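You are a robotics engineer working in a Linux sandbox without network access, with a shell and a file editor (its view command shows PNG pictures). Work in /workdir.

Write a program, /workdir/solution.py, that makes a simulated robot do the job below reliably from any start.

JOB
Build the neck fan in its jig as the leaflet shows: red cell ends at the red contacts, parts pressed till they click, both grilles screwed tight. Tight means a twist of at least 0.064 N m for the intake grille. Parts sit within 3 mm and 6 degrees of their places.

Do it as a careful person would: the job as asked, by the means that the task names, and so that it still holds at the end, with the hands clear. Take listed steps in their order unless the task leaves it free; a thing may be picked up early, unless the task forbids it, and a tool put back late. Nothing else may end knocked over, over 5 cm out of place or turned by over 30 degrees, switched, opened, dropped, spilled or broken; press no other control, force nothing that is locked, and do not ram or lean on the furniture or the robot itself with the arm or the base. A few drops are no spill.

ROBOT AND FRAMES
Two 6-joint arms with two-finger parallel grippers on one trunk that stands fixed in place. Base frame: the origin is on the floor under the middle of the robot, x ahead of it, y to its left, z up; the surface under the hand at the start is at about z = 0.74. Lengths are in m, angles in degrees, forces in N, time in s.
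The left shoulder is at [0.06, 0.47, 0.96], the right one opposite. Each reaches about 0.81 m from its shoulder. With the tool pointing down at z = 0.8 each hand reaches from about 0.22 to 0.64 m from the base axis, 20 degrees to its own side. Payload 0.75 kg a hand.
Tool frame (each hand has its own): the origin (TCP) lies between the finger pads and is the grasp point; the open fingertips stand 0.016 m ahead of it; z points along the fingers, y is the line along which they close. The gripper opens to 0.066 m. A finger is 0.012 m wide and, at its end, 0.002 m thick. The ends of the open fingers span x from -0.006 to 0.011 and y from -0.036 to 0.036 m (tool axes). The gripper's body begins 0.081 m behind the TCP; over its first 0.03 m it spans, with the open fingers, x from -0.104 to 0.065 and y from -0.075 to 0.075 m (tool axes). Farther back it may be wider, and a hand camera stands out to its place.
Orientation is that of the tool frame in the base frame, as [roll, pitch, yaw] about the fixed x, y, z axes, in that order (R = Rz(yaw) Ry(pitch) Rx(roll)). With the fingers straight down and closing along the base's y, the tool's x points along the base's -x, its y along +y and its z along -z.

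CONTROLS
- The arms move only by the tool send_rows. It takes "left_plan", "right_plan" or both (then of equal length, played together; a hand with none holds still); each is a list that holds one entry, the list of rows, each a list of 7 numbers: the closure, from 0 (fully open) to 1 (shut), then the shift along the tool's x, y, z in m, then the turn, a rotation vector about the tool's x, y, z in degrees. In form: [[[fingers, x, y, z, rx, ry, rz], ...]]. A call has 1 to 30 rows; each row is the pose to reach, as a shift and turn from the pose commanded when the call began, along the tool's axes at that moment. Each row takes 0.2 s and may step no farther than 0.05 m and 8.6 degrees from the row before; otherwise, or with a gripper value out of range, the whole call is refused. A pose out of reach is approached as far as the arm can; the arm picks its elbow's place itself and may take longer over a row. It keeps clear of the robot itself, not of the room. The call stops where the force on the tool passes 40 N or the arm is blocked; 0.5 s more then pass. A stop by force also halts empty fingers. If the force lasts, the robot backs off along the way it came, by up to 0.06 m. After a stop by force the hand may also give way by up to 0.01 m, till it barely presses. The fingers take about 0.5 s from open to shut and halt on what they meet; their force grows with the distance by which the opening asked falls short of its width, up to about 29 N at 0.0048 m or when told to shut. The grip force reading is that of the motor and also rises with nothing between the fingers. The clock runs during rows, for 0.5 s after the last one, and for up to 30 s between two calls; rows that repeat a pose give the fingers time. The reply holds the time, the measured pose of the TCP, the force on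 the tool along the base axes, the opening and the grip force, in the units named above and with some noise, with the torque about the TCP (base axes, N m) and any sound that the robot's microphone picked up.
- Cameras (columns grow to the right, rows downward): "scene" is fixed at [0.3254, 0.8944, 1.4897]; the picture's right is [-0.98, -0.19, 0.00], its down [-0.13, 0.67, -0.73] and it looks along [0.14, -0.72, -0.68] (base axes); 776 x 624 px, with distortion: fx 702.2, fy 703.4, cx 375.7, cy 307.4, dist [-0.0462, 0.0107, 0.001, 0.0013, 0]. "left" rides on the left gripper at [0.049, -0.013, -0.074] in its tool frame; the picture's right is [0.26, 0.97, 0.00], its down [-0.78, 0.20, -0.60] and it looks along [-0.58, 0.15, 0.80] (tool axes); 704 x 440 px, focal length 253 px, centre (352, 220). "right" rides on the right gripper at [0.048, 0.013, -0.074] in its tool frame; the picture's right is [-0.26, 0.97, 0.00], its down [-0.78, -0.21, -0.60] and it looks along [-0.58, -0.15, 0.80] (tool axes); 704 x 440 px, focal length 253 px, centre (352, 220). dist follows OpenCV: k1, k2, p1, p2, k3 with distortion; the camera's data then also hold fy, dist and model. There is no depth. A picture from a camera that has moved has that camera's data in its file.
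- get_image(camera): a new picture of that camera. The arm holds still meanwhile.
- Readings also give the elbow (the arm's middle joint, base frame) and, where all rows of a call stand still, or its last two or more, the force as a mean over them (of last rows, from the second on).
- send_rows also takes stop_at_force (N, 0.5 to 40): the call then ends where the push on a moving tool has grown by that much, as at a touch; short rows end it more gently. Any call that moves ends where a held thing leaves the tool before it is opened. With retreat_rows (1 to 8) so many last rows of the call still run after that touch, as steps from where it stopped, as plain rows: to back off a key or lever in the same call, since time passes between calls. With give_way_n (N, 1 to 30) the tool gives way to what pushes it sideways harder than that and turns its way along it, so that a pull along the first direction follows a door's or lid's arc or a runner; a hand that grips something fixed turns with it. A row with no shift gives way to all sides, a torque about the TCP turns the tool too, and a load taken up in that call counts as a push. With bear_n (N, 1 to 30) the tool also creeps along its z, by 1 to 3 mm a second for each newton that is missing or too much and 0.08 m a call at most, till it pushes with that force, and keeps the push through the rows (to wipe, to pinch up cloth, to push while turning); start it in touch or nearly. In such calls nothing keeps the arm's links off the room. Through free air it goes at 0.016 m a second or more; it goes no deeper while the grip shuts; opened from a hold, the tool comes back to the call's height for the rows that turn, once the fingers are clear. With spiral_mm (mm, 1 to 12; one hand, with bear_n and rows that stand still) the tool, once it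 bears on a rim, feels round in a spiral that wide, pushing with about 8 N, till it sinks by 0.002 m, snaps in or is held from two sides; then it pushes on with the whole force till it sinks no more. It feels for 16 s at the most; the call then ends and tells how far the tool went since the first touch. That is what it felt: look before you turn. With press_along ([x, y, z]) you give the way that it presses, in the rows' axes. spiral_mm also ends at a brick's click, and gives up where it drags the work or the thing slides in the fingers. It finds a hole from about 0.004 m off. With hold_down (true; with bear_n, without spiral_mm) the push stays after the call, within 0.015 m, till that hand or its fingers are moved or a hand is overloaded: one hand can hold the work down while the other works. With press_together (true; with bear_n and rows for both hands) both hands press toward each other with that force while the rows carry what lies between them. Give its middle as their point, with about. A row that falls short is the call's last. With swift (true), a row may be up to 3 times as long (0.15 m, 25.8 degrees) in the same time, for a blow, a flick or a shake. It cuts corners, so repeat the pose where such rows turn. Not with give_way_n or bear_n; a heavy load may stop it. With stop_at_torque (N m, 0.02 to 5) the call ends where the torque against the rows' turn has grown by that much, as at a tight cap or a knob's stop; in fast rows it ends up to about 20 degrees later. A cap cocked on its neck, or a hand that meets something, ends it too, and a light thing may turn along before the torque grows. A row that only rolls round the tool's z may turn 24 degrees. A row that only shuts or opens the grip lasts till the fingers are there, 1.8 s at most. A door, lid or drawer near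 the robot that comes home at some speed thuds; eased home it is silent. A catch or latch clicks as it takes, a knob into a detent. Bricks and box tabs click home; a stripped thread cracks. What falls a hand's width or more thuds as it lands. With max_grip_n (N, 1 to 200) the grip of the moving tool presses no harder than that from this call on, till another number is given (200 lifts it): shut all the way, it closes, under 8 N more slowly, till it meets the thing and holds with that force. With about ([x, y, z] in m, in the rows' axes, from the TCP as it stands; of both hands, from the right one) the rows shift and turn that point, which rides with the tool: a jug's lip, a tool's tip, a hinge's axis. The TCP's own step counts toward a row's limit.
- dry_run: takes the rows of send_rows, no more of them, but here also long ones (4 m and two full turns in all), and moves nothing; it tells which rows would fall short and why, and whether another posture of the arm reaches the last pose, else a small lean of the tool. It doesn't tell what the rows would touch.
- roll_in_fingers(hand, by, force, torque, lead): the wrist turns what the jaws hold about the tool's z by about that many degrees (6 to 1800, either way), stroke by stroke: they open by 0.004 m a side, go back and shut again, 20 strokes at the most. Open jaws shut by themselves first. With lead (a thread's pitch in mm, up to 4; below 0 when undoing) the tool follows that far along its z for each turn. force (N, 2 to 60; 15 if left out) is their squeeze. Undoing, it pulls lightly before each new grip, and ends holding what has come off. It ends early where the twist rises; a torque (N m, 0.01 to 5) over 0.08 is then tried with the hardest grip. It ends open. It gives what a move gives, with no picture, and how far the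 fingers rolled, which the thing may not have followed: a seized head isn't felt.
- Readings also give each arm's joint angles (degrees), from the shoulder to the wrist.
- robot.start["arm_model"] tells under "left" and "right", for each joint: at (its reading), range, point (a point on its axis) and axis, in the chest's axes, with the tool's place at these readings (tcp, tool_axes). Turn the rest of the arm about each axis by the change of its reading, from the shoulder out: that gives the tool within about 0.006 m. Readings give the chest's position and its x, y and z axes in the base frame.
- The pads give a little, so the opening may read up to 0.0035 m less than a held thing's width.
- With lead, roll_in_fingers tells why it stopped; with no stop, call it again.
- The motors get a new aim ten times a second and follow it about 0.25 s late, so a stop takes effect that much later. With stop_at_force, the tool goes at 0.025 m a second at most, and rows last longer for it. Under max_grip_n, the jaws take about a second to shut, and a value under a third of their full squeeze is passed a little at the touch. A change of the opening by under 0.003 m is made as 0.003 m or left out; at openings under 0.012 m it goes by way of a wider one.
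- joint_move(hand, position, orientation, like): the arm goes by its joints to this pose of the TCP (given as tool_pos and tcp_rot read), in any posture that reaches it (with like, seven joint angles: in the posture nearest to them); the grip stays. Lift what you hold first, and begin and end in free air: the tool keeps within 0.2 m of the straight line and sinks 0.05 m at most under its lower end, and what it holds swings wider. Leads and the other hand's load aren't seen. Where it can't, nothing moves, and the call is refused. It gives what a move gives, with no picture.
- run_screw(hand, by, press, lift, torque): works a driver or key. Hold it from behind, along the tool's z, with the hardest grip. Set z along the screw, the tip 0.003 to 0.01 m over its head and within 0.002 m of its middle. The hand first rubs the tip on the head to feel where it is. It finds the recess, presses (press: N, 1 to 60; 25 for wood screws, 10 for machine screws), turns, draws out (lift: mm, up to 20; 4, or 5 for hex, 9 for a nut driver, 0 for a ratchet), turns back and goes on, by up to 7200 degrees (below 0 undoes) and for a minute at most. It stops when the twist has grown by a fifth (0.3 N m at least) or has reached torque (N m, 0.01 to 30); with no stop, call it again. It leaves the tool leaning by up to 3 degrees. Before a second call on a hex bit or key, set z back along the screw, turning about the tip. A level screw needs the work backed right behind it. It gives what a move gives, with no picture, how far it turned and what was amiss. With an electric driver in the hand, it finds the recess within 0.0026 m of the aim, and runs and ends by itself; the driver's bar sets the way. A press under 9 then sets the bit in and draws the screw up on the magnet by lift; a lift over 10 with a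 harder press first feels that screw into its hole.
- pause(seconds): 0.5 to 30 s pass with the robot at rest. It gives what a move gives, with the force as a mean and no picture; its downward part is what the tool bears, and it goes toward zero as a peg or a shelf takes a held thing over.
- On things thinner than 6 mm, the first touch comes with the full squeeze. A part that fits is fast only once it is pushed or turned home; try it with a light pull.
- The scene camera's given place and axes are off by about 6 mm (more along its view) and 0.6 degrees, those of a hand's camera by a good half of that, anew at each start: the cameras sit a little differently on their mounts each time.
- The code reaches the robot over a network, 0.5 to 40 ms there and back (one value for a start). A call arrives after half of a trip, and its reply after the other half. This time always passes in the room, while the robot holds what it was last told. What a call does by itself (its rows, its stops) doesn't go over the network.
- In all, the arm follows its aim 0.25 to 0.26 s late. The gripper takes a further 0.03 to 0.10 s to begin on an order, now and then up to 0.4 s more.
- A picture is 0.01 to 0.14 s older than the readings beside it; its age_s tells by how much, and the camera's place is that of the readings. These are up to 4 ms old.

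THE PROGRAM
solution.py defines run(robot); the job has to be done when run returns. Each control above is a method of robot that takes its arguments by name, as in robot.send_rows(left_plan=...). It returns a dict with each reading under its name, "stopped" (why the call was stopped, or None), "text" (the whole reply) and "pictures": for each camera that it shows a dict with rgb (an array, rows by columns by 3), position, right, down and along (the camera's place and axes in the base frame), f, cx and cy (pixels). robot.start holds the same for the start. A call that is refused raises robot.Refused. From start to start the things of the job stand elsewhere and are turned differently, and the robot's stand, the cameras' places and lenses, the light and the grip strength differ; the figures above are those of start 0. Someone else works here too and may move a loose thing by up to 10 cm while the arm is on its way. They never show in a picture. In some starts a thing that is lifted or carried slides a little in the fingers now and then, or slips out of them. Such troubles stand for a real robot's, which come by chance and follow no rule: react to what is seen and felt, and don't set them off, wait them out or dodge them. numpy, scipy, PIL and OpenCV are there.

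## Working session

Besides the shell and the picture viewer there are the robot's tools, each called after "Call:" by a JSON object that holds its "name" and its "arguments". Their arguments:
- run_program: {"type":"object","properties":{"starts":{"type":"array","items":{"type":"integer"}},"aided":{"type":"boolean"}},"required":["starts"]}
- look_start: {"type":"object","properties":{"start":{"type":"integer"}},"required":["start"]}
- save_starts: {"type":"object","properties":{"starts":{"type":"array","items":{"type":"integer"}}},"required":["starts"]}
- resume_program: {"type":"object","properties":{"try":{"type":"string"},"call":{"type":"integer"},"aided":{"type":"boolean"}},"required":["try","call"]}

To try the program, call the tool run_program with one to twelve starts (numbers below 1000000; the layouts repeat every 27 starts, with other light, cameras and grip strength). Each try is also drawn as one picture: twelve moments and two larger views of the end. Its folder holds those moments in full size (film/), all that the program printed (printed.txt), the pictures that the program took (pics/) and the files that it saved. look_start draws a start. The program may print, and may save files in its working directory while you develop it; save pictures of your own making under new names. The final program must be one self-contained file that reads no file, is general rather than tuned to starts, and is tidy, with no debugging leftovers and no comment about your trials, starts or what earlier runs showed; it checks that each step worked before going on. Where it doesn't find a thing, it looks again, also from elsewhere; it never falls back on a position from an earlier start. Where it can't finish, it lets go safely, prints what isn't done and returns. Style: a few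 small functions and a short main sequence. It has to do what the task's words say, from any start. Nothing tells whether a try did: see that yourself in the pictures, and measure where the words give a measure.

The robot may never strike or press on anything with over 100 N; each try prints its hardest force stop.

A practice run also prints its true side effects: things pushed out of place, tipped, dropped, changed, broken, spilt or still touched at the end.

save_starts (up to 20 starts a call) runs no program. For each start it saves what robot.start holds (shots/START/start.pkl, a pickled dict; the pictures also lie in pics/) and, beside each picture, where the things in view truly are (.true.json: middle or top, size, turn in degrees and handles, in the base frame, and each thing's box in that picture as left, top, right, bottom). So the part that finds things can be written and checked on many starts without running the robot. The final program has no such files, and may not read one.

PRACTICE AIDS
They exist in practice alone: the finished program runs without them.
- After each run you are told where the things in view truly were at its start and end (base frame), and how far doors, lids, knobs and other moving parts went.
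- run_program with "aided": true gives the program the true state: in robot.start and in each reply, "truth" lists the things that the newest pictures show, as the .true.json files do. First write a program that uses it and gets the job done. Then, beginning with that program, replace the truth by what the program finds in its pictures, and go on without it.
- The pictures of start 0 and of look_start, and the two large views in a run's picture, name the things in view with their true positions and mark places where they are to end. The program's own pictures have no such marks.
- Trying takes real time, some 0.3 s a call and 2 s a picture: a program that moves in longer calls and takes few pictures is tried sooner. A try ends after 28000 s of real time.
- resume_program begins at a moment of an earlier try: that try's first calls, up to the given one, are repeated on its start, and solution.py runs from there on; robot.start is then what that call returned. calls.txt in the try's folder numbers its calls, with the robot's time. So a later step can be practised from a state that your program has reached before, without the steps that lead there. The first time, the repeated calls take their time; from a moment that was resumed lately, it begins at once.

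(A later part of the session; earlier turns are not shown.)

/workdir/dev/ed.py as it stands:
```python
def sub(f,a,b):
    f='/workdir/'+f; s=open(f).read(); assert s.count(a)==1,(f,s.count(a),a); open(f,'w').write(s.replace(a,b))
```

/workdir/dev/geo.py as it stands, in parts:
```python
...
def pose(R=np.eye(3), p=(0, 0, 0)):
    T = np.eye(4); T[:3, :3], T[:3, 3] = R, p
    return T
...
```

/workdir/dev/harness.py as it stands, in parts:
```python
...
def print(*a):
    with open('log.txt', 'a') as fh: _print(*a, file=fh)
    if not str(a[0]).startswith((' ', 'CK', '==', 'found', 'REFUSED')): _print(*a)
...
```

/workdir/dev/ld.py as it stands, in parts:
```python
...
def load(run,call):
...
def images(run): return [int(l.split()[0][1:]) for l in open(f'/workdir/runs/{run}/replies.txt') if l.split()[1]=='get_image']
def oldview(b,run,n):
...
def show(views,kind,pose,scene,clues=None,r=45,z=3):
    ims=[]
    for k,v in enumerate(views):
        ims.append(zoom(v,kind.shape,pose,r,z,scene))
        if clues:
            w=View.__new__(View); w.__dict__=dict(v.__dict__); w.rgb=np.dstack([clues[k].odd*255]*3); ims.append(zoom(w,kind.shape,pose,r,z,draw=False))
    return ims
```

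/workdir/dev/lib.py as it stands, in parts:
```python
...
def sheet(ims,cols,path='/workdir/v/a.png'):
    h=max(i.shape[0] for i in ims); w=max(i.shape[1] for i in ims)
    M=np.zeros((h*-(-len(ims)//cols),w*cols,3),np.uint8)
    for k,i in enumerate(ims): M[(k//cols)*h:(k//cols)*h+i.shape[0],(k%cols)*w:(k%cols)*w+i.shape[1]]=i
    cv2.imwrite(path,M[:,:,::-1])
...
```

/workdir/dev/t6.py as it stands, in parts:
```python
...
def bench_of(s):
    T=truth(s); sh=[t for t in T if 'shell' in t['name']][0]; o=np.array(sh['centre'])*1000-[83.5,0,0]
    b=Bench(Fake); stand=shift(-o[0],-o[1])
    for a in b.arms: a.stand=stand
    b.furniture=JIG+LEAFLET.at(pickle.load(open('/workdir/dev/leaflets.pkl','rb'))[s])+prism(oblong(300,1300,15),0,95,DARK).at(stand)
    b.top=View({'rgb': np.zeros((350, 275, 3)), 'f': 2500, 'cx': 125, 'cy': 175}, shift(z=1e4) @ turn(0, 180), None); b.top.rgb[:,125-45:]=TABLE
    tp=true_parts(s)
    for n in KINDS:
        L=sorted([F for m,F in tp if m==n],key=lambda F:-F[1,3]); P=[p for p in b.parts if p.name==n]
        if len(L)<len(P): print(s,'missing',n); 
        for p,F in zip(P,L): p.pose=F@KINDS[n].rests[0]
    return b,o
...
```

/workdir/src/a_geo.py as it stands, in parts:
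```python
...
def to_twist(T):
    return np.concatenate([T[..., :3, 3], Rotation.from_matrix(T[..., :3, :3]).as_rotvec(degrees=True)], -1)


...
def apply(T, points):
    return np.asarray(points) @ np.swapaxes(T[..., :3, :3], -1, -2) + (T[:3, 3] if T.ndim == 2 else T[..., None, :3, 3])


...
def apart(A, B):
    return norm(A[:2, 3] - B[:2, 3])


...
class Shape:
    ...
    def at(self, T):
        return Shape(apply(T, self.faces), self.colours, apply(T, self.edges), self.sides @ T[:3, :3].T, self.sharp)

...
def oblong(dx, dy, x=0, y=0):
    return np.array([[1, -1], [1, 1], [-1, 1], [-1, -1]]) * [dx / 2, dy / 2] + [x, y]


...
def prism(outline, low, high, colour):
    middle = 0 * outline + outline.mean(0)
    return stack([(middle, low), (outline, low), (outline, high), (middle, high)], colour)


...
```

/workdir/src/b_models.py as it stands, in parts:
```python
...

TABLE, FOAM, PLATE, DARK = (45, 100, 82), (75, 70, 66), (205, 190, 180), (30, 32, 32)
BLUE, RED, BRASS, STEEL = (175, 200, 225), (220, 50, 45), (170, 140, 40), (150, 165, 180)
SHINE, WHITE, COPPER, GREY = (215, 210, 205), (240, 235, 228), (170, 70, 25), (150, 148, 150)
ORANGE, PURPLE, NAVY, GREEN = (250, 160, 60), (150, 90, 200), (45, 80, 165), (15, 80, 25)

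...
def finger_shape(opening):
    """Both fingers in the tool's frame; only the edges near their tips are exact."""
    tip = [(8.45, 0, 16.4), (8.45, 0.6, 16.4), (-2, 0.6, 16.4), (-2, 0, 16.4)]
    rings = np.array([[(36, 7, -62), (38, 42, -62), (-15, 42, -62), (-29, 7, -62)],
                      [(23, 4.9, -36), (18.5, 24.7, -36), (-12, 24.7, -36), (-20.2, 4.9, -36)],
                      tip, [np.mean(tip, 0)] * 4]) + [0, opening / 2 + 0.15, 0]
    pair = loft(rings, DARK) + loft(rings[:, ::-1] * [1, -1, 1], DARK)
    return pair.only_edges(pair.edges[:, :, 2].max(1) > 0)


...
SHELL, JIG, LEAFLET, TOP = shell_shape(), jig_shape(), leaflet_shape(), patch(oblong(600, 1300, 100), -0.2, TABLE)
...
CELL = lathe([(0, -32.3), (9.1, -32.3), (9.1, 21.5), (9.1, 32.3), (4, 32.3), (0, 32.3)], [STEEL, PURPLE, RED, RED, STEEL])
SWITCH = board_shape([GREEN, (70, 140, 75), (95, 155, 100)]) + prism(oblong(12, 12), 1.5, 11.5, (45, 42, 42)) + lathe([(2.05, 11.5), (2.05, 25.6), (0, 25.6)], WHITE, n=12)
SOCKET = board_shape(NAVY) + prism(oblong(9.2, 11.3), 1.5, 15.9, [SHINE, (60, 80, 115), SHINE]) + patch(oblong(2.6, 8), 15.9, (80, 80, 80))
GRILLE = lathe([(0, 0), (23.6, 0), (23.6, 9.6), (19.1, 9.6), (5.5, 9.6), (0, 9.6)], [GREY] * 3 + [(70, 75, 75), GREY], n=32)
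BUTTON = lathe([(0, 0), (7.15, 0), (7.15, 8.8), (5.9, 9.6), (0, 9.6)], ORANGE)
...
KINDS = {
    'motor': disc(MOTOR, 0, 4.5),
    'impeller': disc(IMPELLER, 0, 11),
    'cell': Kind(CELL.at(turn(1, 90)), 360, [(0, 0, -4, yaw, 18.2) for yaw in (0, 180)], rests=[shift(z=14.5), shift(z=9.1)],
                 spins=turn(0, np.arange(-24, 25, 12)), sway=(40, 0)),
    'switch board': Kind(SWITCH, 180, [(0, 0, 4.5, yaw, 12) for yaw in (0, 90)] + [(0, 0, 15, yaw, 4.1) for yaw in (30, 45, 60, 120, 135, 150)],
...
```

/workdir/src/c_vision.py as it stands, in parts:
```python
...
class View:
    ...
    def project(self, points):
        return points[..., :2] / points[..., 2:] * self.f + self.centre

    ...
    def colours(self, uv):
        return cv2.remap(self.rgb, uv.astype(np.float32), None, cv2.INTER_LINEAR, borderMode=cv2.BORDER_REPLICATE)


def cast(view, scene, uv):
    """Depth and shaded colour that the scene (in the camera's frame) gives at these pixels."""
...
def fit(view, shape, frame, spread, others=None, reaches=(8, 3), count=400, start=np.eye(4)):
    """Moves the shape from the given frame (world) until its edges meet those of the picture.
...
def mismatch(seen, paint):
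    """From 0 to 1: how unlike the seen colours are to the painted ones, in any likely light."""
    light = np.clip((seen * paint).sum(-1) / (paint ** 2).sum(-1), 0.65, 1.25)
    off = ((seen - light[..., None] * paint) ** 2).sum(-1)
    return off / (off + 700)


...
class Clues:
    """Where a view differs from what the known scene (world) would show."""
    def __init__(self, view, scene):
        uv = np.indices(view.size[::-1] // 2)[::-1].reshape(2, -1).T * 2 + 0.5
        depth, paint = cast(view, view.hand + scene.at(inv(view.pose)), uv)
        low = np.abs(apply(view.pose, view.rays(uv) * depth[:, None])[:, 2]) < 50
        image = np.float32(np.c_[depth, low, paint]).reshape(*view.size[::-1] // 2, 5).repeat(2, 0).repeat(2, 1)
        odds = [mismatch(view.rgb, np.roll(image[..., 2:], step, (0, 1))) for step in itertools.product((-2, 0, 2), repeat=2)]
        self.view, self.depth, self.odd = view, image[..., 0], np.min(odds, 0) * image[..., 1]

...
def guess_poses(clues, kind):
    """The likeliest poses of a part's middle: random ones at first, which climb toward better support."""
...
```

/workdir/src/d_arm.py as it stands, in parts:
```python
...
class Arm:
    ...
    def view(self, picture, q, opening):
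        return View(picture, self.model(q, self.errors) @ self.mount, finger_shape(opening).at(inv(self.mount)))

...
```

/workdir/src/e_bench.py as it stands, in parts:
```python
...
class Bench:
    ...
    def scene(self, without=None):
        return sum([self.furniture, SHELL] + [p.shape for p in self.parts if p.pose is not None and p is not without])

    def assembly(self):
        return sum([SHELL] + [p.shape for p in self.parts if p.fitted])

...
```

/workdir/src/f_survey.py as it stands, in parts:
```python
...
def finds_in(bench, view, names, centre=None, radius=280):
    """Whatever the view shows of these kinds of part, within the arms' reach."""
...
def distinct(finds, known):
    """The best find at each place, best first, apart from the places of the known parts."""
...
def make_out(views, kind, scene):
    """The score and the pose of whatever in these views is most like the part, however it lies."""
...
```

View /workdir/v/a.png

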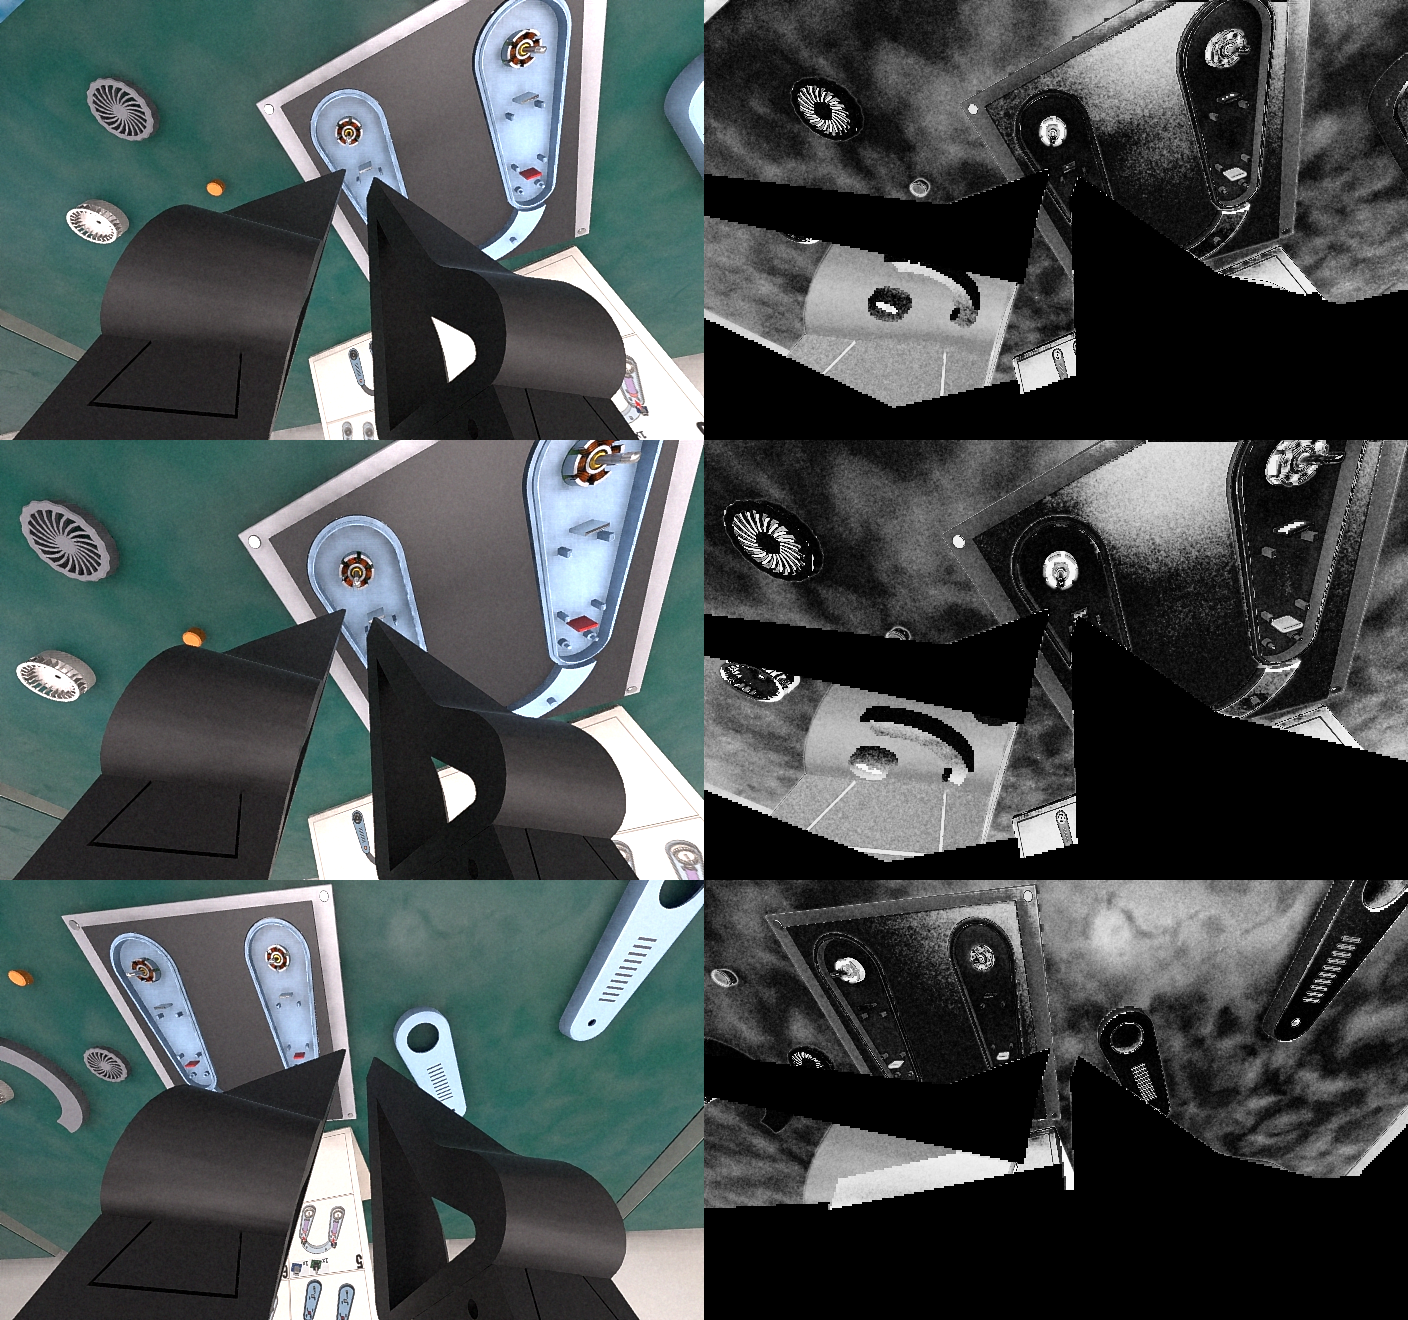

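```bash
cd /workdir; python - <<'E'
import sys; sys.path.insert(0,'/workdir/dev')
from ed import sub
sub('src/b_models.py',"rings = np.array([[(36, 7, -62), (38, 42, -62), (-15, 42, -62), (-29, 7, -62)],","rings = np.array([[(0, 25, -62)] * 4, [(36, 7, -62), (38, 42, -62), (-15, 42, -62), (-29, 7, -62)],")
sub('src/c_vision.py',"""        odds = [mismatch(view.rgb, np.roll(image[..., 2:], step, (0, 1))) for step in itertools.product((-2, 0, 2), repeat=2)]
""","""        sheen = cv2.medianBlur(np.uint8(np.clip(view.rgb - image[..., 2:], -30, 50) + 30), 101) - np.float32(30)
        odds = [mismatch(view.rgb, np.roll(image[..., 2:], step, (0, 1)) + more)
                for step in itertools.product((-2, 0, 2), repeat=2) for more in (0, sheen)]
""")
sub('src/c_vision.py',"(paint ** 2).sum(-1), 0.65, 1.25)","((paint ** 2).sum(-1) + 1), 0.65, 1.25)")
E
cat > /tmp/t1.py <<'E'
import sys; sys.path.insert(0,'/workdir/dev')
from ld import *
ims=[]
for run,ck,k,ns in [('040_start34',210,1,(217,223)),('040_start33',498,6,(0,1)),('040_start35',1146,13,(0,1)),('040_start31',583,6,(1,2))]:
    b=load(run,ck); p=b.parts[k]; p.pose=None; sc=b.scene()
    I=[n for n in images(run) if n>ck]
    V=[oldview(b,run,n if n>20 else I[n]) for n in ns]
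    for v in V:
        fr,q,_=fit(v,JIG+b.assembly(),np.eye(4),[2.5,2.5,2,.5,.5,.6],None,(10,4,3),900); print(round(q,2),v.pose[:3,3])
        if q>.6: v.pose=inv(fr)@v.pose
    t=time.time(); C=[Clues(v,sc+TOP) for v in V]; s,P=guess_poses(C,p.kind); print(time.time()-t,s,); print(to_twist(P[:6]))
    t=time.time(); score,pose=make_out(V,p.kind,sc); print(time.time()-t,score,to_twist(pose),pose[2,:3])
    ims+=show(V,p.kind,pose,sc,C,50)
sheet(ims,4)
E
python /tmp/t1.py
```

```text
0.86 [-54.27 -37.34 227.79]
0.88 [-22.19 139.61 293.71]
4.749502897262573 [0.11 0.11 0.11 0.1  0.1  0.1  0.1  0.1  0.1  0.1  0.1  0.1 ]
[[ 344.77  133.79    6.66   73.08   26.04 -135.62]
 [ 355.23  135.68    8.86  -98.96  -40.58  143.76]
 [ 346.61  136.57    9.32   57.93    4.48 -116.95]
 [ 345.67  135.16    7.97  -24.8   -46.57  122.66]
 [ 343.81  136.97   12.58   82.97   29.62 -134.7 ]
 [ 346.74  136.54    9.56  -28.53  -57.04  112.53]]
4.692692995071411 0.0 [ 348.53  136.72    4.75   72.91   25.88 -135.49] [-0.84 -0.09  0.53]
0.2 [-126.85  -68.05  144.22]
0.83 [-173.04 -191.53  232.77]
4.326183795928955 [0.11 0.11 0.1  0.1  0.1  0.1  0.1  0.1  0.1  0.1  0.1  0.1 ]
[[-1251.58 -2503.66    -4.63    72.19   142.6     26.94]
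 [-1402.67 -2496.19   -12.29  -133.13    79.69   -47.53]
 [-1371.13 -2500.03     9.6    -64.43    -5.08  -143.97]
 [-1250.06 -2503.22    12.46    12.     -62.02  -162.74]
 [-1406.51 -2488.24    -4.5    -51.3     -2.94    -5.15]
 [-1362.66 -2499.15     7.54     1.47    58.42    26.52]]
4.020986080169678 0.0 [-1256.53 -2505.63     6.64    72.49   142.57    26.51] [-0.13  0.42 -0.9 ]
0 [-112.44 -330.93  175.49]
0.77 [-140.99 -379.43  241.35]
3.8383164405822754 [0.37 0.37 0.37 0.37 0.37 0.37 0.37 0.37 0.37 0.36 0.36 0.36]
[[-101.04 -344.09    9.57   22.37   92.02  -46.24]
 [-101.2  -344.03   11.49    1.62 -102.23  -61.61]
 [-100.86 -344.08    9.37  -90.45   88.09 -122.81]
 [-101.24 -344.22   10.4    19.83   92.95  -50.63]
 [-101.16 -344.11   10.47   30.92   87.26  -37.66]
 [-101.19 -344.79    9.26  105.32  -36.1    88.8 ]]
3.829228401184082 0.2801692348404189 [-103.77 -340.58    6.82   13.41   95.03  -50.55] [-0.91 -0.42 -0.03]
0 [  61.26 -398.04  232.29]
0 [  74.71 -396.85  175.49]
2.976808786392212 [0.11 0.11 0.11 0.11 0.1  0.1  0.1  0.1  0.09 0.09 0.09 0.09]
[[ 134.86 -391.16    2.62   -4.75    0.84  -84.68]
 [ 135.29 -391.21    3.17   -2.49    4.68 -170.6 ]
 [ 135.07 -391.33    2.15   -0.65    0.04  -85.31]
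 [ 134.98 -391.72    0.41   -8.28    3.85  -88.24]
 [ 135.44 -391.25    3.35    3.42   -3.57  179.13]
 [ 135.04 -390.94    4.1    -3.11    4.09 -178.64]]
3.3852005004882812 0.032187473629847564 [ 135.08 -391.22   -6.03    0.29    0.14  -85.3 ] [-0.  0.  1.]
```

View /workdir/v/a.png

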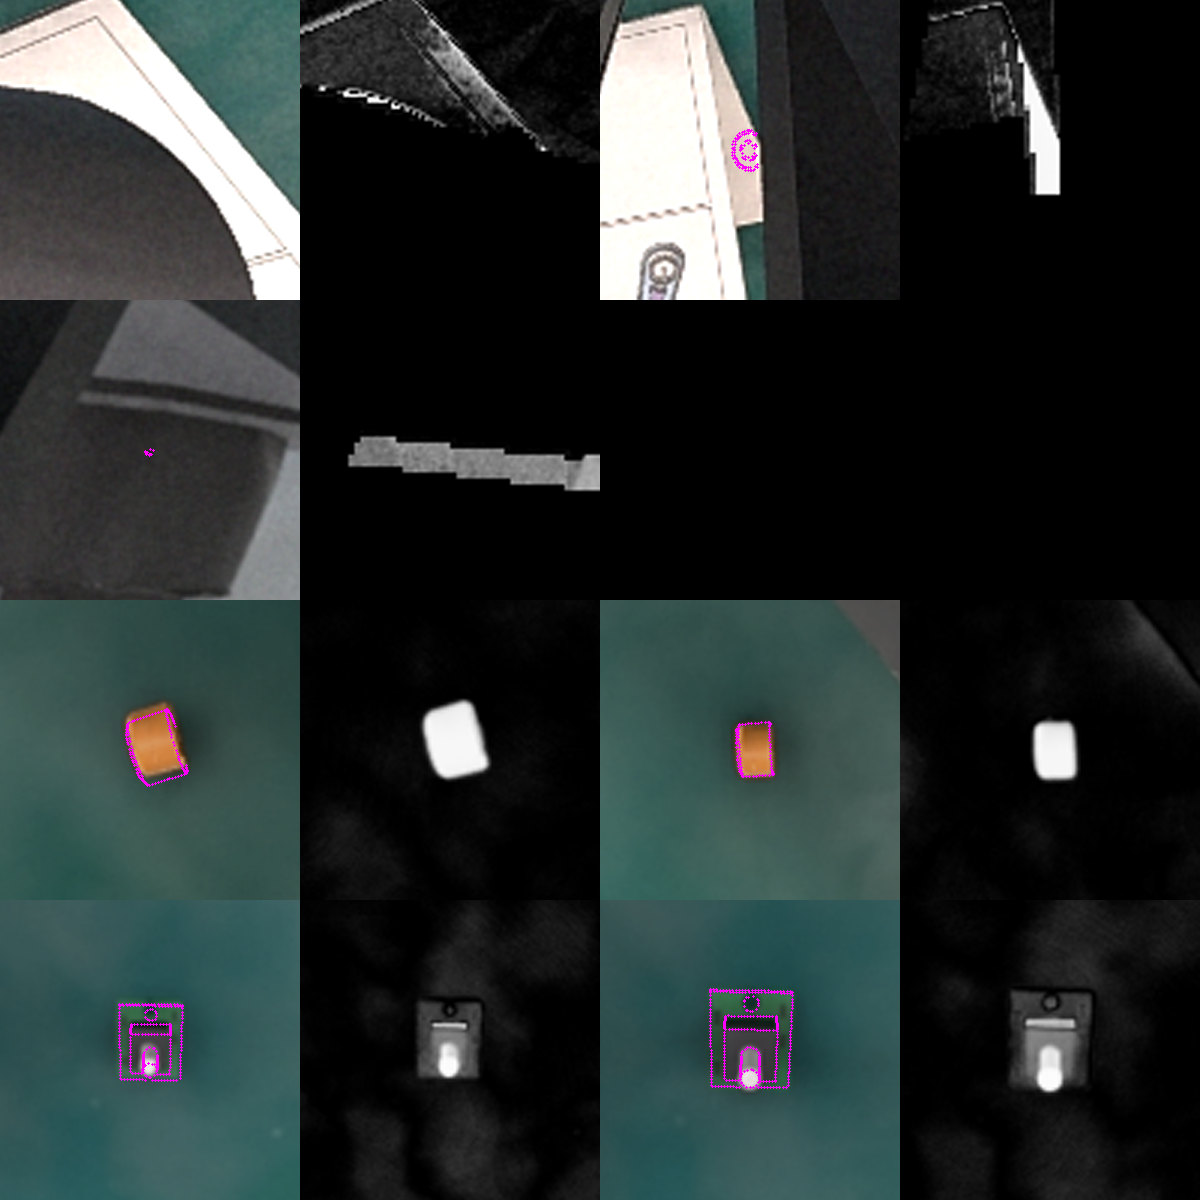

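```bash
cd /workdir; cat > /tmp/t2.py <<'E'
import sys; sys.path.insert(0,'/workdir/dev')
from ld import *
import collections
S=collections.defaultdict(list)
for run in ['040_start%d'%k for k in (30,31,32,33,34,35,36,38)]:
    ck=min(int(f[:-4].split('_')[-1]) for f in glob.glob(f'/workdir/runs/{run}/ck_*.pkl')); b=load(run,ck)
    I=[n for n in images(run) if 8<n<=ck]
    for n in I[::2]:
        try: v=oldview(b,run,n)
        except Exception as e: continue
        for name,shape,pose in [('jig',JIG+SHELL,np.eye(4))]+[(p.name,p.kind.shape,p.pose) for p in b.parts if p.pose is not None]:
            c=apply(inv(v.pose),pose[:3,3])
            if c[2]<50 or norm(c)>400 or (np.abs(v.project(c)-[352,150])>[300,130]).any(): continue
            fr,q,_=fit(v,shape,pose,[3,3,1,.5,.5,2],None,(6,3),300)
            if q<0.6: continue
            seen=shape.at(inv(v.pose)@fr); U,ids=np.unique(seen.colours,axis=0,return_inverse=True)
            seen.colours=np.c_[ids.ravel()+1,ids.ravel()+1,np.ones(len(ids))]
            co=v.project(seen.faces.reshape(-1,3)); lo,hi=np.clip(co.min(0),0,v.size-1),np.clip(co.max(0),0,v.size-1)
            uv=np.dstack(np.meshgrid(*np.linspace(lo,hi,50).T)).reshape(-1,2); d,p=cast(v,seen,uv); ok=(d<2000)&(d<cast(v,v.hand,uv)[0])
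            col=v.colours(uv[None])[0]; k=np.rint(p[:,0]/p[:,2]).astype(int)-1
            for j,u in enumerate(U):
                for top in (0,1):
                    m=ok&(k==j)&((p[:,2]>0.9)==top)
                    if m.sum()>12: S[name,tuple(u.astype(int).tolist()),top].append((run[-2:],np.median(col[m]/p[m,2:],0),np.percentile((col[m]/p[m,2:]).sum(1),[15,85])/np.median((col[m]/p[m,2:]).sum(1))))
pickle.dump(dict(S),open('/tmp/cols.pkl','wb'))
for key in sorted(S):
    A=np.array([x[1] for x in S[key]]); L=A.sum(1)/np.median(A.sum(1)); ch=A/A.sum(1,keepdims=True)
    print(key,len(A),np.median(A,0).round(),'light',np.percentile(L,[5,95]).round(2),'chroma sd',(ch.std(0)*100).round(1),'within',np.median([x[2] for x in S[key]],0))
for r in sorted({x[0] for x in S['jig',(175,200,225),1]}): print(r,[x[1].round().astype(int).tolist() for x in S['jig',(175,200,225),1] if x[0]==r])
E
python /tmp/t2.py
```

```text
('button', (250, 160, 60), 0) 16 [211. 141.  78.] light [0.8 1.2] chroma sd [3.2 0.7 2.9] within [0.87 1.28]
('button', (250, 160, 60), 1) 16 [233. 182. 115.] light [0.93 1.12] chroma sd [3.7 1.1 2.8] within [0.87 1.02]
('button cover', (30, 32, 32), 1) 1 [24. 35. 60.] light [1. 1.] chroma sd [0. 0. 0.] within [0.85 3.08]
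('button cover', (50, 75, 75), 1) 11 [34. 58. 58.] light [0.87 1.27] chroma sd [4.1 1.5 3. ] within [0.72 1.26]
('button cover', (175, 200, 225), 0) 11 [170. 213. 239.] light [0.94 1.14] chroma sd [1.1 0.3 1.4] within [0.88 1.1 ]
('button cover', (175, 200, 225), 1) 11 [194. 226. 251.] light [0.8  1.08] chroma sd [2.3 0.2 2.3] within [0.94 1.02]
('cell', (150, 90, 200), 0) 27 [145. 107. 193.] light [0.87 1.12] chroma sd [1.5 0.7 1.8] within [0.92 1.09]
('cell', (150, 90, 200), 1) 27 [169. 124. 207.] light [0.92 1.12] chroma sd [1.6 1.  2.2] within [0.93 1.11]
('cell', (150, 165, 180), 0) 12 [ 76. 105. 120.] light [0.77 1.7 ] chroma sd [3.3 1.6 3.1] within [0.92 1.37]
('cell', (220, 50, 45), 0) 25 [227.  74.  70.] light [0.86 1.1 ] chroma sd [3.2 1.5 2. ] within [0.91 1.17]
('cell', (220, 50, 45), 1) 25 [231.  84.  83.] light [0.93 1.23] chroma sd [4.4 2.3 2.3] within [0.91 1.09]
('charge board', (30, 32, 32), 1) 12 [52. 71. 99.] light [0.87 1.28] chroma sd [2.8 0.7 3.1] within [0.94 1.1 ]
('charge board', (45, 80, 165), 0) 14 [107. 158. 200.] light [0.81 1.17] chroma sd [2.9 0.4 2.9] within [0.92 1.08]
('charge board', (45, 80, 165), 1) 14 [ 78. 101. 147.] light [0.82 1.34] chroma sd [3.5 0.5 3.9] within [0.85 1.1 ]
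('charge board', (60, 80, 115), 0) 13 [ 86. 121. 167.] light [0.83 1.5 ] chroma sd [3.1 1.4 3.7] within [0.84 1.48]
('charge board', (80, 80, 80), 1) 10 [139. 136. 139.] light [0.7  1.25] chroma sd [0.8 0.4 0.9] within [0.89 1.24]
('charge board', (215, 210, 205), 1) 12 [201. 199. 195.] light [0.84 1.26] chroma sd [0.6 0.3 0.6] within [0.84 1.1 ]
('grille', (70, 75, 75), 1) 47 [105. 103. 107.] light [0.9  1.15] chroma sd [0.9 0.4 1.1] within [0.67 1.23]
('grille', (150, 148, 150), 0) 48 [105. 118. 121.] light [0.84 1.3 ] chroma sd [1.2 0.8 1.3] within [0.85 1.39]
('grille', (150, 148, 150), 1) 48 [153. 151. 156.] light [0.91 1.19] chroma sd [0.8 0.3 1. ] within [0.86 1.05]
('impeller', (30, 32, 32), 1) 6 [123. 123. 123.] light [0.41 1.3 ] chroma sd [0.8 0.6 1.2] within [0.79 1.28]
('impeller', (240, 235, 228), 0) 30 [270. 263. 240.] light [0.85 1.36] chroma sd [0.9 0.3 1. ] within [0.78 1.34]
('impeller', (240, 235, 228), 1) 30 [240. 235. 229.] light [0.81 1.15] chroma sd [0.6 0.3 0.6] within [0.82 1.03]
('jig', (75, 70, 66), 0) 35 [134. 126. 124.] light [0.53 1.36] chroma sd [1.4 0.5 1.6] within [0.76 1.55]
('jig', (75, 70, 66), 1) 48 [83. 82. 82.] light [0.9  1.16] chroma sd [1.1 0.4 1.3] within [0.91 1.12]
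('jig', (150, 165, 180), 0) 4 [220. 253. 299.] light [0.96 1.08] chroma sd [1.  0.6 1.4] within [0.91 1.07]
('jig', (175, 200, 225), 0) 48 [172. 209. 254.] light [0.89 1.2 ] chroma sd [1.4 0.5 1.7] within [0.81 1.4 ]
('jig', (175, 200, 225), 1) 48 [169. 195. 223.] light [0.94 1.1 ] chroma sd [1.  0.4 1.3] within [0.85 1.11]
('jig', (205, 190, 180), 0) 32 [180. 192. 191.] light [0.52 1.27] chroma sd [1.4 0.7 1.4] within [0.71 1.5 ]
('jig', (205, 190, 180), 1) 48 [205. 201. 204.] light [0.92 1.09] chroma sd [1.  0.3 1.1] within [0.89 1.08]
('motor', (30, 32, 32), 0) 24 [109. 106. 105.] light [0.43 2.07] chroma sd [2.6 1.4 2.2] within [0.47 1.92]
('motor', (30, 32, 32), 1) 14 [86. 84. 82.] light [0.44 1.48] chroma sd [1.7 1.4 1.4] within [0.6  1.61]
('motor', (60, 70, 65), 0) 25 [ 90. 127. 106.] light [0.73 2.07] chroma sd [2.8 1.9 1.7] within [0.74 1.63]
('motor', (170, 70, 25), 0) 24 [263. 239. 230.] light [0.75 1.45] chroma sd [1.4 0.5 1.3] within [0.72 1.09]
('motor', (170, 70, 25), 1) 25 [111.  84.  70.] light [0.67 1.44] chroma sd [3.4 0.7 3.1] within [0.64 1.44]
('motor', (215, 210, 205), 1) 25 [155. 151. 147.] light [0.79 1.35] chroma sd [0.9 0.3 1. ] within [0.76 1.1 ]
('pad', (150, 148, 150), 0) 12 [115. 126. 131.] light [0.92 1.1 ] chroma sd [0.9 0.4 1. ] within [0.91 1.28]
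('pad', (150, 148, 150), 1) 13 [159. 158. 161.] light [0.89 1.1 ] chroma sd [0.7 0.4 0.9] within [0.97 1.02]
('socket cover', (50, 75, 75), 1) 14 [28. 53. 52.] light [0.76 1.54] chroma sd [3.3 2.3 2.8] within [0.66 1.49]
('socket cover', (175, 200, 225), 0) 19 [165. 204. 235.] light [0.89 1.07] chroma sd [1.  0.3 1.2] within [0.85 1.16]
('socket cover', (175, 200, 225), 1) 19 [198. 227. 253.] light [0.85 1.08] chroma sd [1.8 0.3 1.9] within [0.94 1.02]
('switch board', (15, 80, 25), 0) 8 [ 39. 121.  71.] light [0.74 1.17] chroma sd [2.8 2.9 0.9] within [0.92 1.17]
('switch board', (30, 32, 32), 0) 9 [ 62. 121.  88.] light [0.84 1.58] chroma sd [2.2 2.2 1. ] within [0.77 1.25]
('switch board', (45, 42, 42), 0) 9 [53. 80. 65.] light [0.65 2.19] chroma sd [3.6 2.3 2.8] within [0.69 1.72]
('switch board', (45, 42, 42), 1) 12 [73. 83. 77.] light [0.81 1.28] chroma sd [1.9 1.9 1.6] within [0.9  1.11]
('switch board', (70, 140, 75), 0) 8 [ 66. 126.  92.] light [0.84 1.31] chroma sd [3.6 3.1 1.4] within [0.93 1.13]
('switch board', (70, 140, 75), 1) 12 [ 80. 121.  97.] light [0.94 1.08] chroma sd [1.4 0.9 1.3] within [0.94 1.07]
('switch board', (95, 155, 100), 0) 4 [119. 182. 140.] light [0.66 1.31] chroma sd [4.4 2.5 2.2] within [0.61 1.38]
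('switch board', (240, 235, 228), 0) 13 [251. 252. 251.] light [0.87 1.11] chroma sd [0.7 0.1 0.7] within [0.87 1.12]
('switch board', (240, 235, 228), 1) 13 [234. 231. 227.] light [0.85 1.11] chroma sd [0.6 0.2 0.6] within [0.92 1.04]
30 [[167, 189, 207], [166, 192, 212], [165, 195, 219], [165, 194, 216], [156, 181, 190], [168, 187, 199]]
31 [[152, 188, 233], [157, 195, 237], [170, 199, 237], [172, 196, 226], [186, 216, 254], [181, 208, 229], [158, 200, 248]]
32 [[180, 198, 215], [170, 186, 202], [168, 190, 201], [168, 191, 202], [175, 199, 218]]
33 [[170, 197, 226], [168, 195, 225], [165, 197, 228], [154, 183, 217], [177, 207, 238], [166, 194, 224]]
34 [[183, 204, 237], [171, 189, 220], [187, 215, 254], [164, 190, 225], [170, 197, 229], [170, 194, 226]]
35 [[173, 203, 229], [163, 191, 215], [158, 188, 216], [156, 184, 209], [155, 186, 207], [164, 198, 221]]
36 [[173, 201, 240], [180, 211, 254], [158, 190, 228], [156, 187, 225], [178, 209, 239], [172, 203, 243]]
38 [[179, 199, 216], [171, 191, 208], [171, 194, 213], [160, 182, 201], [183, 203, 220], [170, 186, 193]]
```

```bash
cd /workdir/dev; ls /tmp/views*.pkl | wc -l; grep -l load_views *.py; tail -n 30 t11.py t10.py v1.py | cut -c1-220
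```

```text
6
lib.py
t2.py
t3.py
t4.py
t5.py
==> t11.py <==
    m=re.search(r'\(row (\d+): ([^;]*); short by ([\d.]+)',t)
    if not m or 'body' not in m[2]: rows.append(None); continue
    x=400-10*(int(m[1])-1)+min(1000*float(m[3]),10)
    rows.append((o,yaw,tilt,z,y,x,int(m[1])))
R=[r for r in rows if r and r[6]>1]; print(len(R),len(D), collections.Counter(re.sub(r'[\d.]+','',re.search(r'\(row \d+: ([^;]*)',t)[1]) if '(row' in t else 'ok' for *_,t in D))
for Z in (60,80,95,110,130,150,170):
    e=[]
    for o,yaw,tilt,z,y,x,_ in R:
        T=shift(x,y,z)@turn(2,yaw)@turn(1,-tilt)@DOWN; P=apply(T,np.concatenate(hand_points(o))); P=P[P[:,2]<Z]
        e.append(P[:,0].min() if len(P) else np.nan)
    e=np.array(e); print(Z,np.isnan(e).sum(),np.nanpercentile(e,[0,5,25,50,75,95,100]).round())
for r in sorted(R,key=lambda r:(r[3],r[0],r[1])):
    if r[2]==0 and r[3] in(20,120,85): print(np.round(r[:6]))
print('FIT')
A=np.array([r[:6] for r in R]); T=np.array([shift(x,y,z)@turn(2,yaw)@turn(1,-tilt)@DOWN for o,yaw,tilt,z,y,x in A]); O=A[:,0]
def gaps(p,T,O,n):
    S=p[3:3+3*n].reshape(n,3); C=apply(T,np.c_[S[:,0],0*S[:,0],S[:,1]])
    u,v=C[...,0]-165,C[...,2]-p[1]; d=np.hypot(np.maximum(u,0),np.maximum(v,0))+np.minimum(np.maximum(u,v),0)-S[:,2]
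    d[:,0]-=p[2]*O
    return d
from scipy.optimize import minimize
rng=np.random.default_rng(0)
for n in (2,3):
    best=[]
    for k in range(60):
        p0=np.r_[165,70,.45,0,-20,35,-60,-100,45,50,-90,30][:3+3*n]+rng.normal(size=3+3*n)*np.r_[5,15,.05,[15,15,8]*n]
        r=least_squares(lambda p:np.r_[gaps(p,T,O,n).min(1),(p[0]-165)/10],p0,loss='soft_l1',f_scale=3); best.append((r.cost,r.x))
    c,p=min(best,key=lambda b:b[0]); g=gaps(p,T,O,n); print(n,c,p.round(2),np.percentile(g.min(1),[0,5,25,50,75,95,100]).round(),np.bincount(g.argmin(1)))
    for side,q,o in (('left',[71.5,59.4,52.1,-13.2,48.3,-144.6],66),('right',[55.9,27.3,112.2,4.4,62.1,5.1],66),('right',[68.2,33.4,101.4,-49.8,43.8,-75.9],22)):
        print(gaps(p,forward(side,np.array(q))[None],np.array([o]),n))

==> t10.py <==
from ld import *
b=load('040_start38',1299); p=b.parts[12]; a=b.arms[1]; R=b.relief(without=p)
print(a.errors, to_twist(a.stand))
H,C=from_above(sum([b.furniture,SHELL]+[q.shape for q in b.parts]),np.array([-450,-600]),np.array([550,600]),1.5)
img=np.ascontiguousarray(np.uint8(np.clip(C,0,255))[::-1]); top=np.uint8(b.top.rgb); 
b2=load('040_start30',409); 
sheet([img,cv2.resize(np.uint8(b2.top.rgb),None,fx=2.2,fy=2.2)],2)
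res=[]
for ang in range(-64,65,8):
  for yaw in (90,-90):
    for sk in (-24,-12,0,12,24):
      for tilt in range(-48,65,4):
        g=hold(*arc(66,ang,ang,1,-66)[0],4,ang+yaw+sk,tilt); T=p.pose@g; q=a.joints(T)
        if q[2]>11.5:
            tips,body=hand_points(34); res.append((ang,yaw,sk,tilt,*q[[1,2,4,5]],R.gap(R.wide,apply(T,body)),R.gap(R.fine,apply(T,tips)),R.gap(R.near,apply(T,body))))
res=np.array(res); ok=res[(res[:,4]<71)&(res[:,5]>18)&(res[:,6]>10)&(res[:,10]>0)&(np.abs(res[:,7])<170)]; print(len(res),len(ok)); print(ok[np.argsort(ok[:,4])][:40].round(1))

==> v1.py <==
from lib import *
log=pickle.load(open(sys.argv[1]+'/log.pkl','rb'))
sheet([cv2.resize(p['rgb'],None,fx=.62,fy=.62,interpolation=cv2.INTER_AREA) for s,p,q,o in log],4)
```

```bash
cd /workdir; cat > dev/sv.py <<'E'
from ld import *
for run in sys.argv[1:]:
    ck=min(int(f[:-4].split('_')[-1]) for f in glob.glob(f'/workdir/runs/{run}/ck_*.pkl')); b=load(run,ck)
    V=[]
    for n in images(run):
        if 4<n<=ck:
            try: V.append(oldview(b,run,n))
            except Exception: pass
    F=[f for v in V for f in finds_in(b,v,list(KINDS))]; out=[]; D=distinct(F,[])
    for name in KINDS:
        P=[p for p in b.parts if p.name==name and p.pose is not None]
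        good=[max([f[0] for f in D if f[1]==name and apart(f[2],p.pose)<12]+[0]) for p in P]
        bad=max([f[0] for f in D if f[1]==name and all(apart(f[2],p.pose)>=12 for p in P)]+[0])
        out.append(name[:4]+' '+','.join(f'{100*g:.0f}' for g in good)+f'/{100*bad:.0f}')
    print(run[-2:],'  '.join(out),flush=True)
E
cd dev; (python sv.py 040_start30 040_start31 040_start32 040_start33 > /tmp/sv_old1 &  python sv.py 040_start34 040_start35 040_start36 040_start38 > /tmp/sv_old2; wait); cat /tmp/sv_old?
python - <<'E'
from ed import sub
sub('src/b_models.py',"(75, 70, 66), (205, 190, 180)","(80, 77, 75), (205, 198, 196)")
sub('src/b_models.py',"(220, 50, 45)","(222, 68, 62)")
sub('src/b_models.py',"(170, 70, 25), (150, 148, 150)","(130, 75, 48), (150, 148, 152)")
sub('src/b_models.py',"(250, 160, 60), (150, 90, 200), (45, 80, 165), (15, 80, 25)","(240, 170, 95), (158, 110, 202), (68, 96, 155), (25, 100, 48)")
sub('src/b_models.py',"[GREEN, (70, 140, 75), (95, 155, 100)]) + prism(oblong(12, 12), 1.5, 11.5, (45, 42, 42))","[GREEN, (75, 128, 90), (78, 128, 92)]) + prism(oblong(12, 12), 1.5, 11.5, (55, 56, 55))")
sub('src/b_models.py',"(70, 75, 75), GREY]","(92, 94, 96), GREY]")
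E
(python sv.py 040_start30 040_start31 040_start32 040_start33 > /tmp/sv_new1 &  python sv.py 040_start34 040_start35 040_start36 040_start38 > /tmp/sv_new2; wait); echo; cat /tmp/sv_new?
```

```text
30 moto 43,47/0  impe 62,66/5  cell 58,57/0  swit 48/19  char 50/0  sock 82/0  butt 78/14  gril 53,52/0  pad 74/11  butt 66/23
31 moto 39,49/0  impe 65,73/14  cell 62,57/6  swit 49/15  char 49/0  sock 79/23  butt 78/0  gril 47,52/0  pad 75/8  butt 75/32
32 moto 55,51/0  impe 65,71/0  cell 58,58/0  swit 53/15  char 47/0  sock 80/0  butt 75/16  gril 53,51/0  pad 77/11  butt 70/20
33 moto 41,32/0  impe 62,74/0  cell 56,59/8  swit 53/21  char 56/5  sock 82/13  butt 78/26  gril 50,49/0  pad 79/9  butt 72/31
34 moto 46,47/0  impe 64,66/13  cell 61,63/9  swit 59/13  char 52/0  sock 79/24  butt 81/13  gril 53,48/0  pad 78/14  butt 78/19
35 moto 53,42/0  impe 65,68/11  cell 44,47/5  swit 51/13  char 49/0  sock 80/0  butt 80/23  gril 55,54/0  pad 78/0  butt 60/29
36 moto 51,47/0  impe 71,71/10  cell 59,65/7  swit 52/14  char 49/10  sock 80/0  butt 76/20  gril 57,49/0  pad 80/17  butt 77/30
38 moto 47,39/0  impe 65,63/16  cell 61,61/8  swit 44/13  char 51/10  sock 80/0  butt 78/21  gril 55,52/0  pad 76/14  butt 68/24
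Still running in the background as job /tmp/bash_jobs.1000/f24f50cd95c3 (pid 6751).
```

```bash
cat /tmp/sv_new?; cat /tmp/bash_jobs.1000/f24f50cd95c3/stderr | tail -5
```

```text
30 moto 48,52/0  impe 62,66/5  cell 65,64/6  swit 52/22  char 53/6  sock 82/0  butt 78/14  gril 68,64/0  pad 74/11  butt 75/28
31 moto 42,55/0  impe 65,73/14  cell 68,63/8  swit 53/19  char 51/0  sock 79/23  butt 78/0  gril 60,65/0  pad 75/8  butt 79/33
32 moto 61,56/0  impe 65,71/0  cell 65,66/9  swit 55/18  char 51/0  sock 80/0  butt 75/16  gril 65,62/0  pad 76/11  butt 78/24
33 moto 46,35/0  impe 62,74/0  cell 62,65/11  swit 54/25  char 61/0  sock 82/0  butt 78/26  gril 62,55/0  pad 79/9  butt 77/31
34 moto 50,52/0  impe 64,66/13  cell 67,69/12  swit 59/16  char 55/0  sock 79/24  butt 81/13  gril 68,59/0  pad 78/14  butt 81/26
35 moto 58,43/0  impe 65,68/11  cell 49,53/7  swit 54/14  char 55/0  sock 80/0  butt 80/23  gril 67,64/0  pad 78/0  butt 67/30
36 moto 57,52/0  impe 71,71/10  cell 69,73/8  swit 57/18  char 55/12  sock 80/0  butt 76/20  gril 64,57/0  pad 80/17  butt 83/30
38 moto 53,41/0  impe 65,63/16  cell 68,69/7  swit 50/12  char 58/11  sock 80/0  butt 78/21  gril 69,67/0  pad 76/14  butt 77/30
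```

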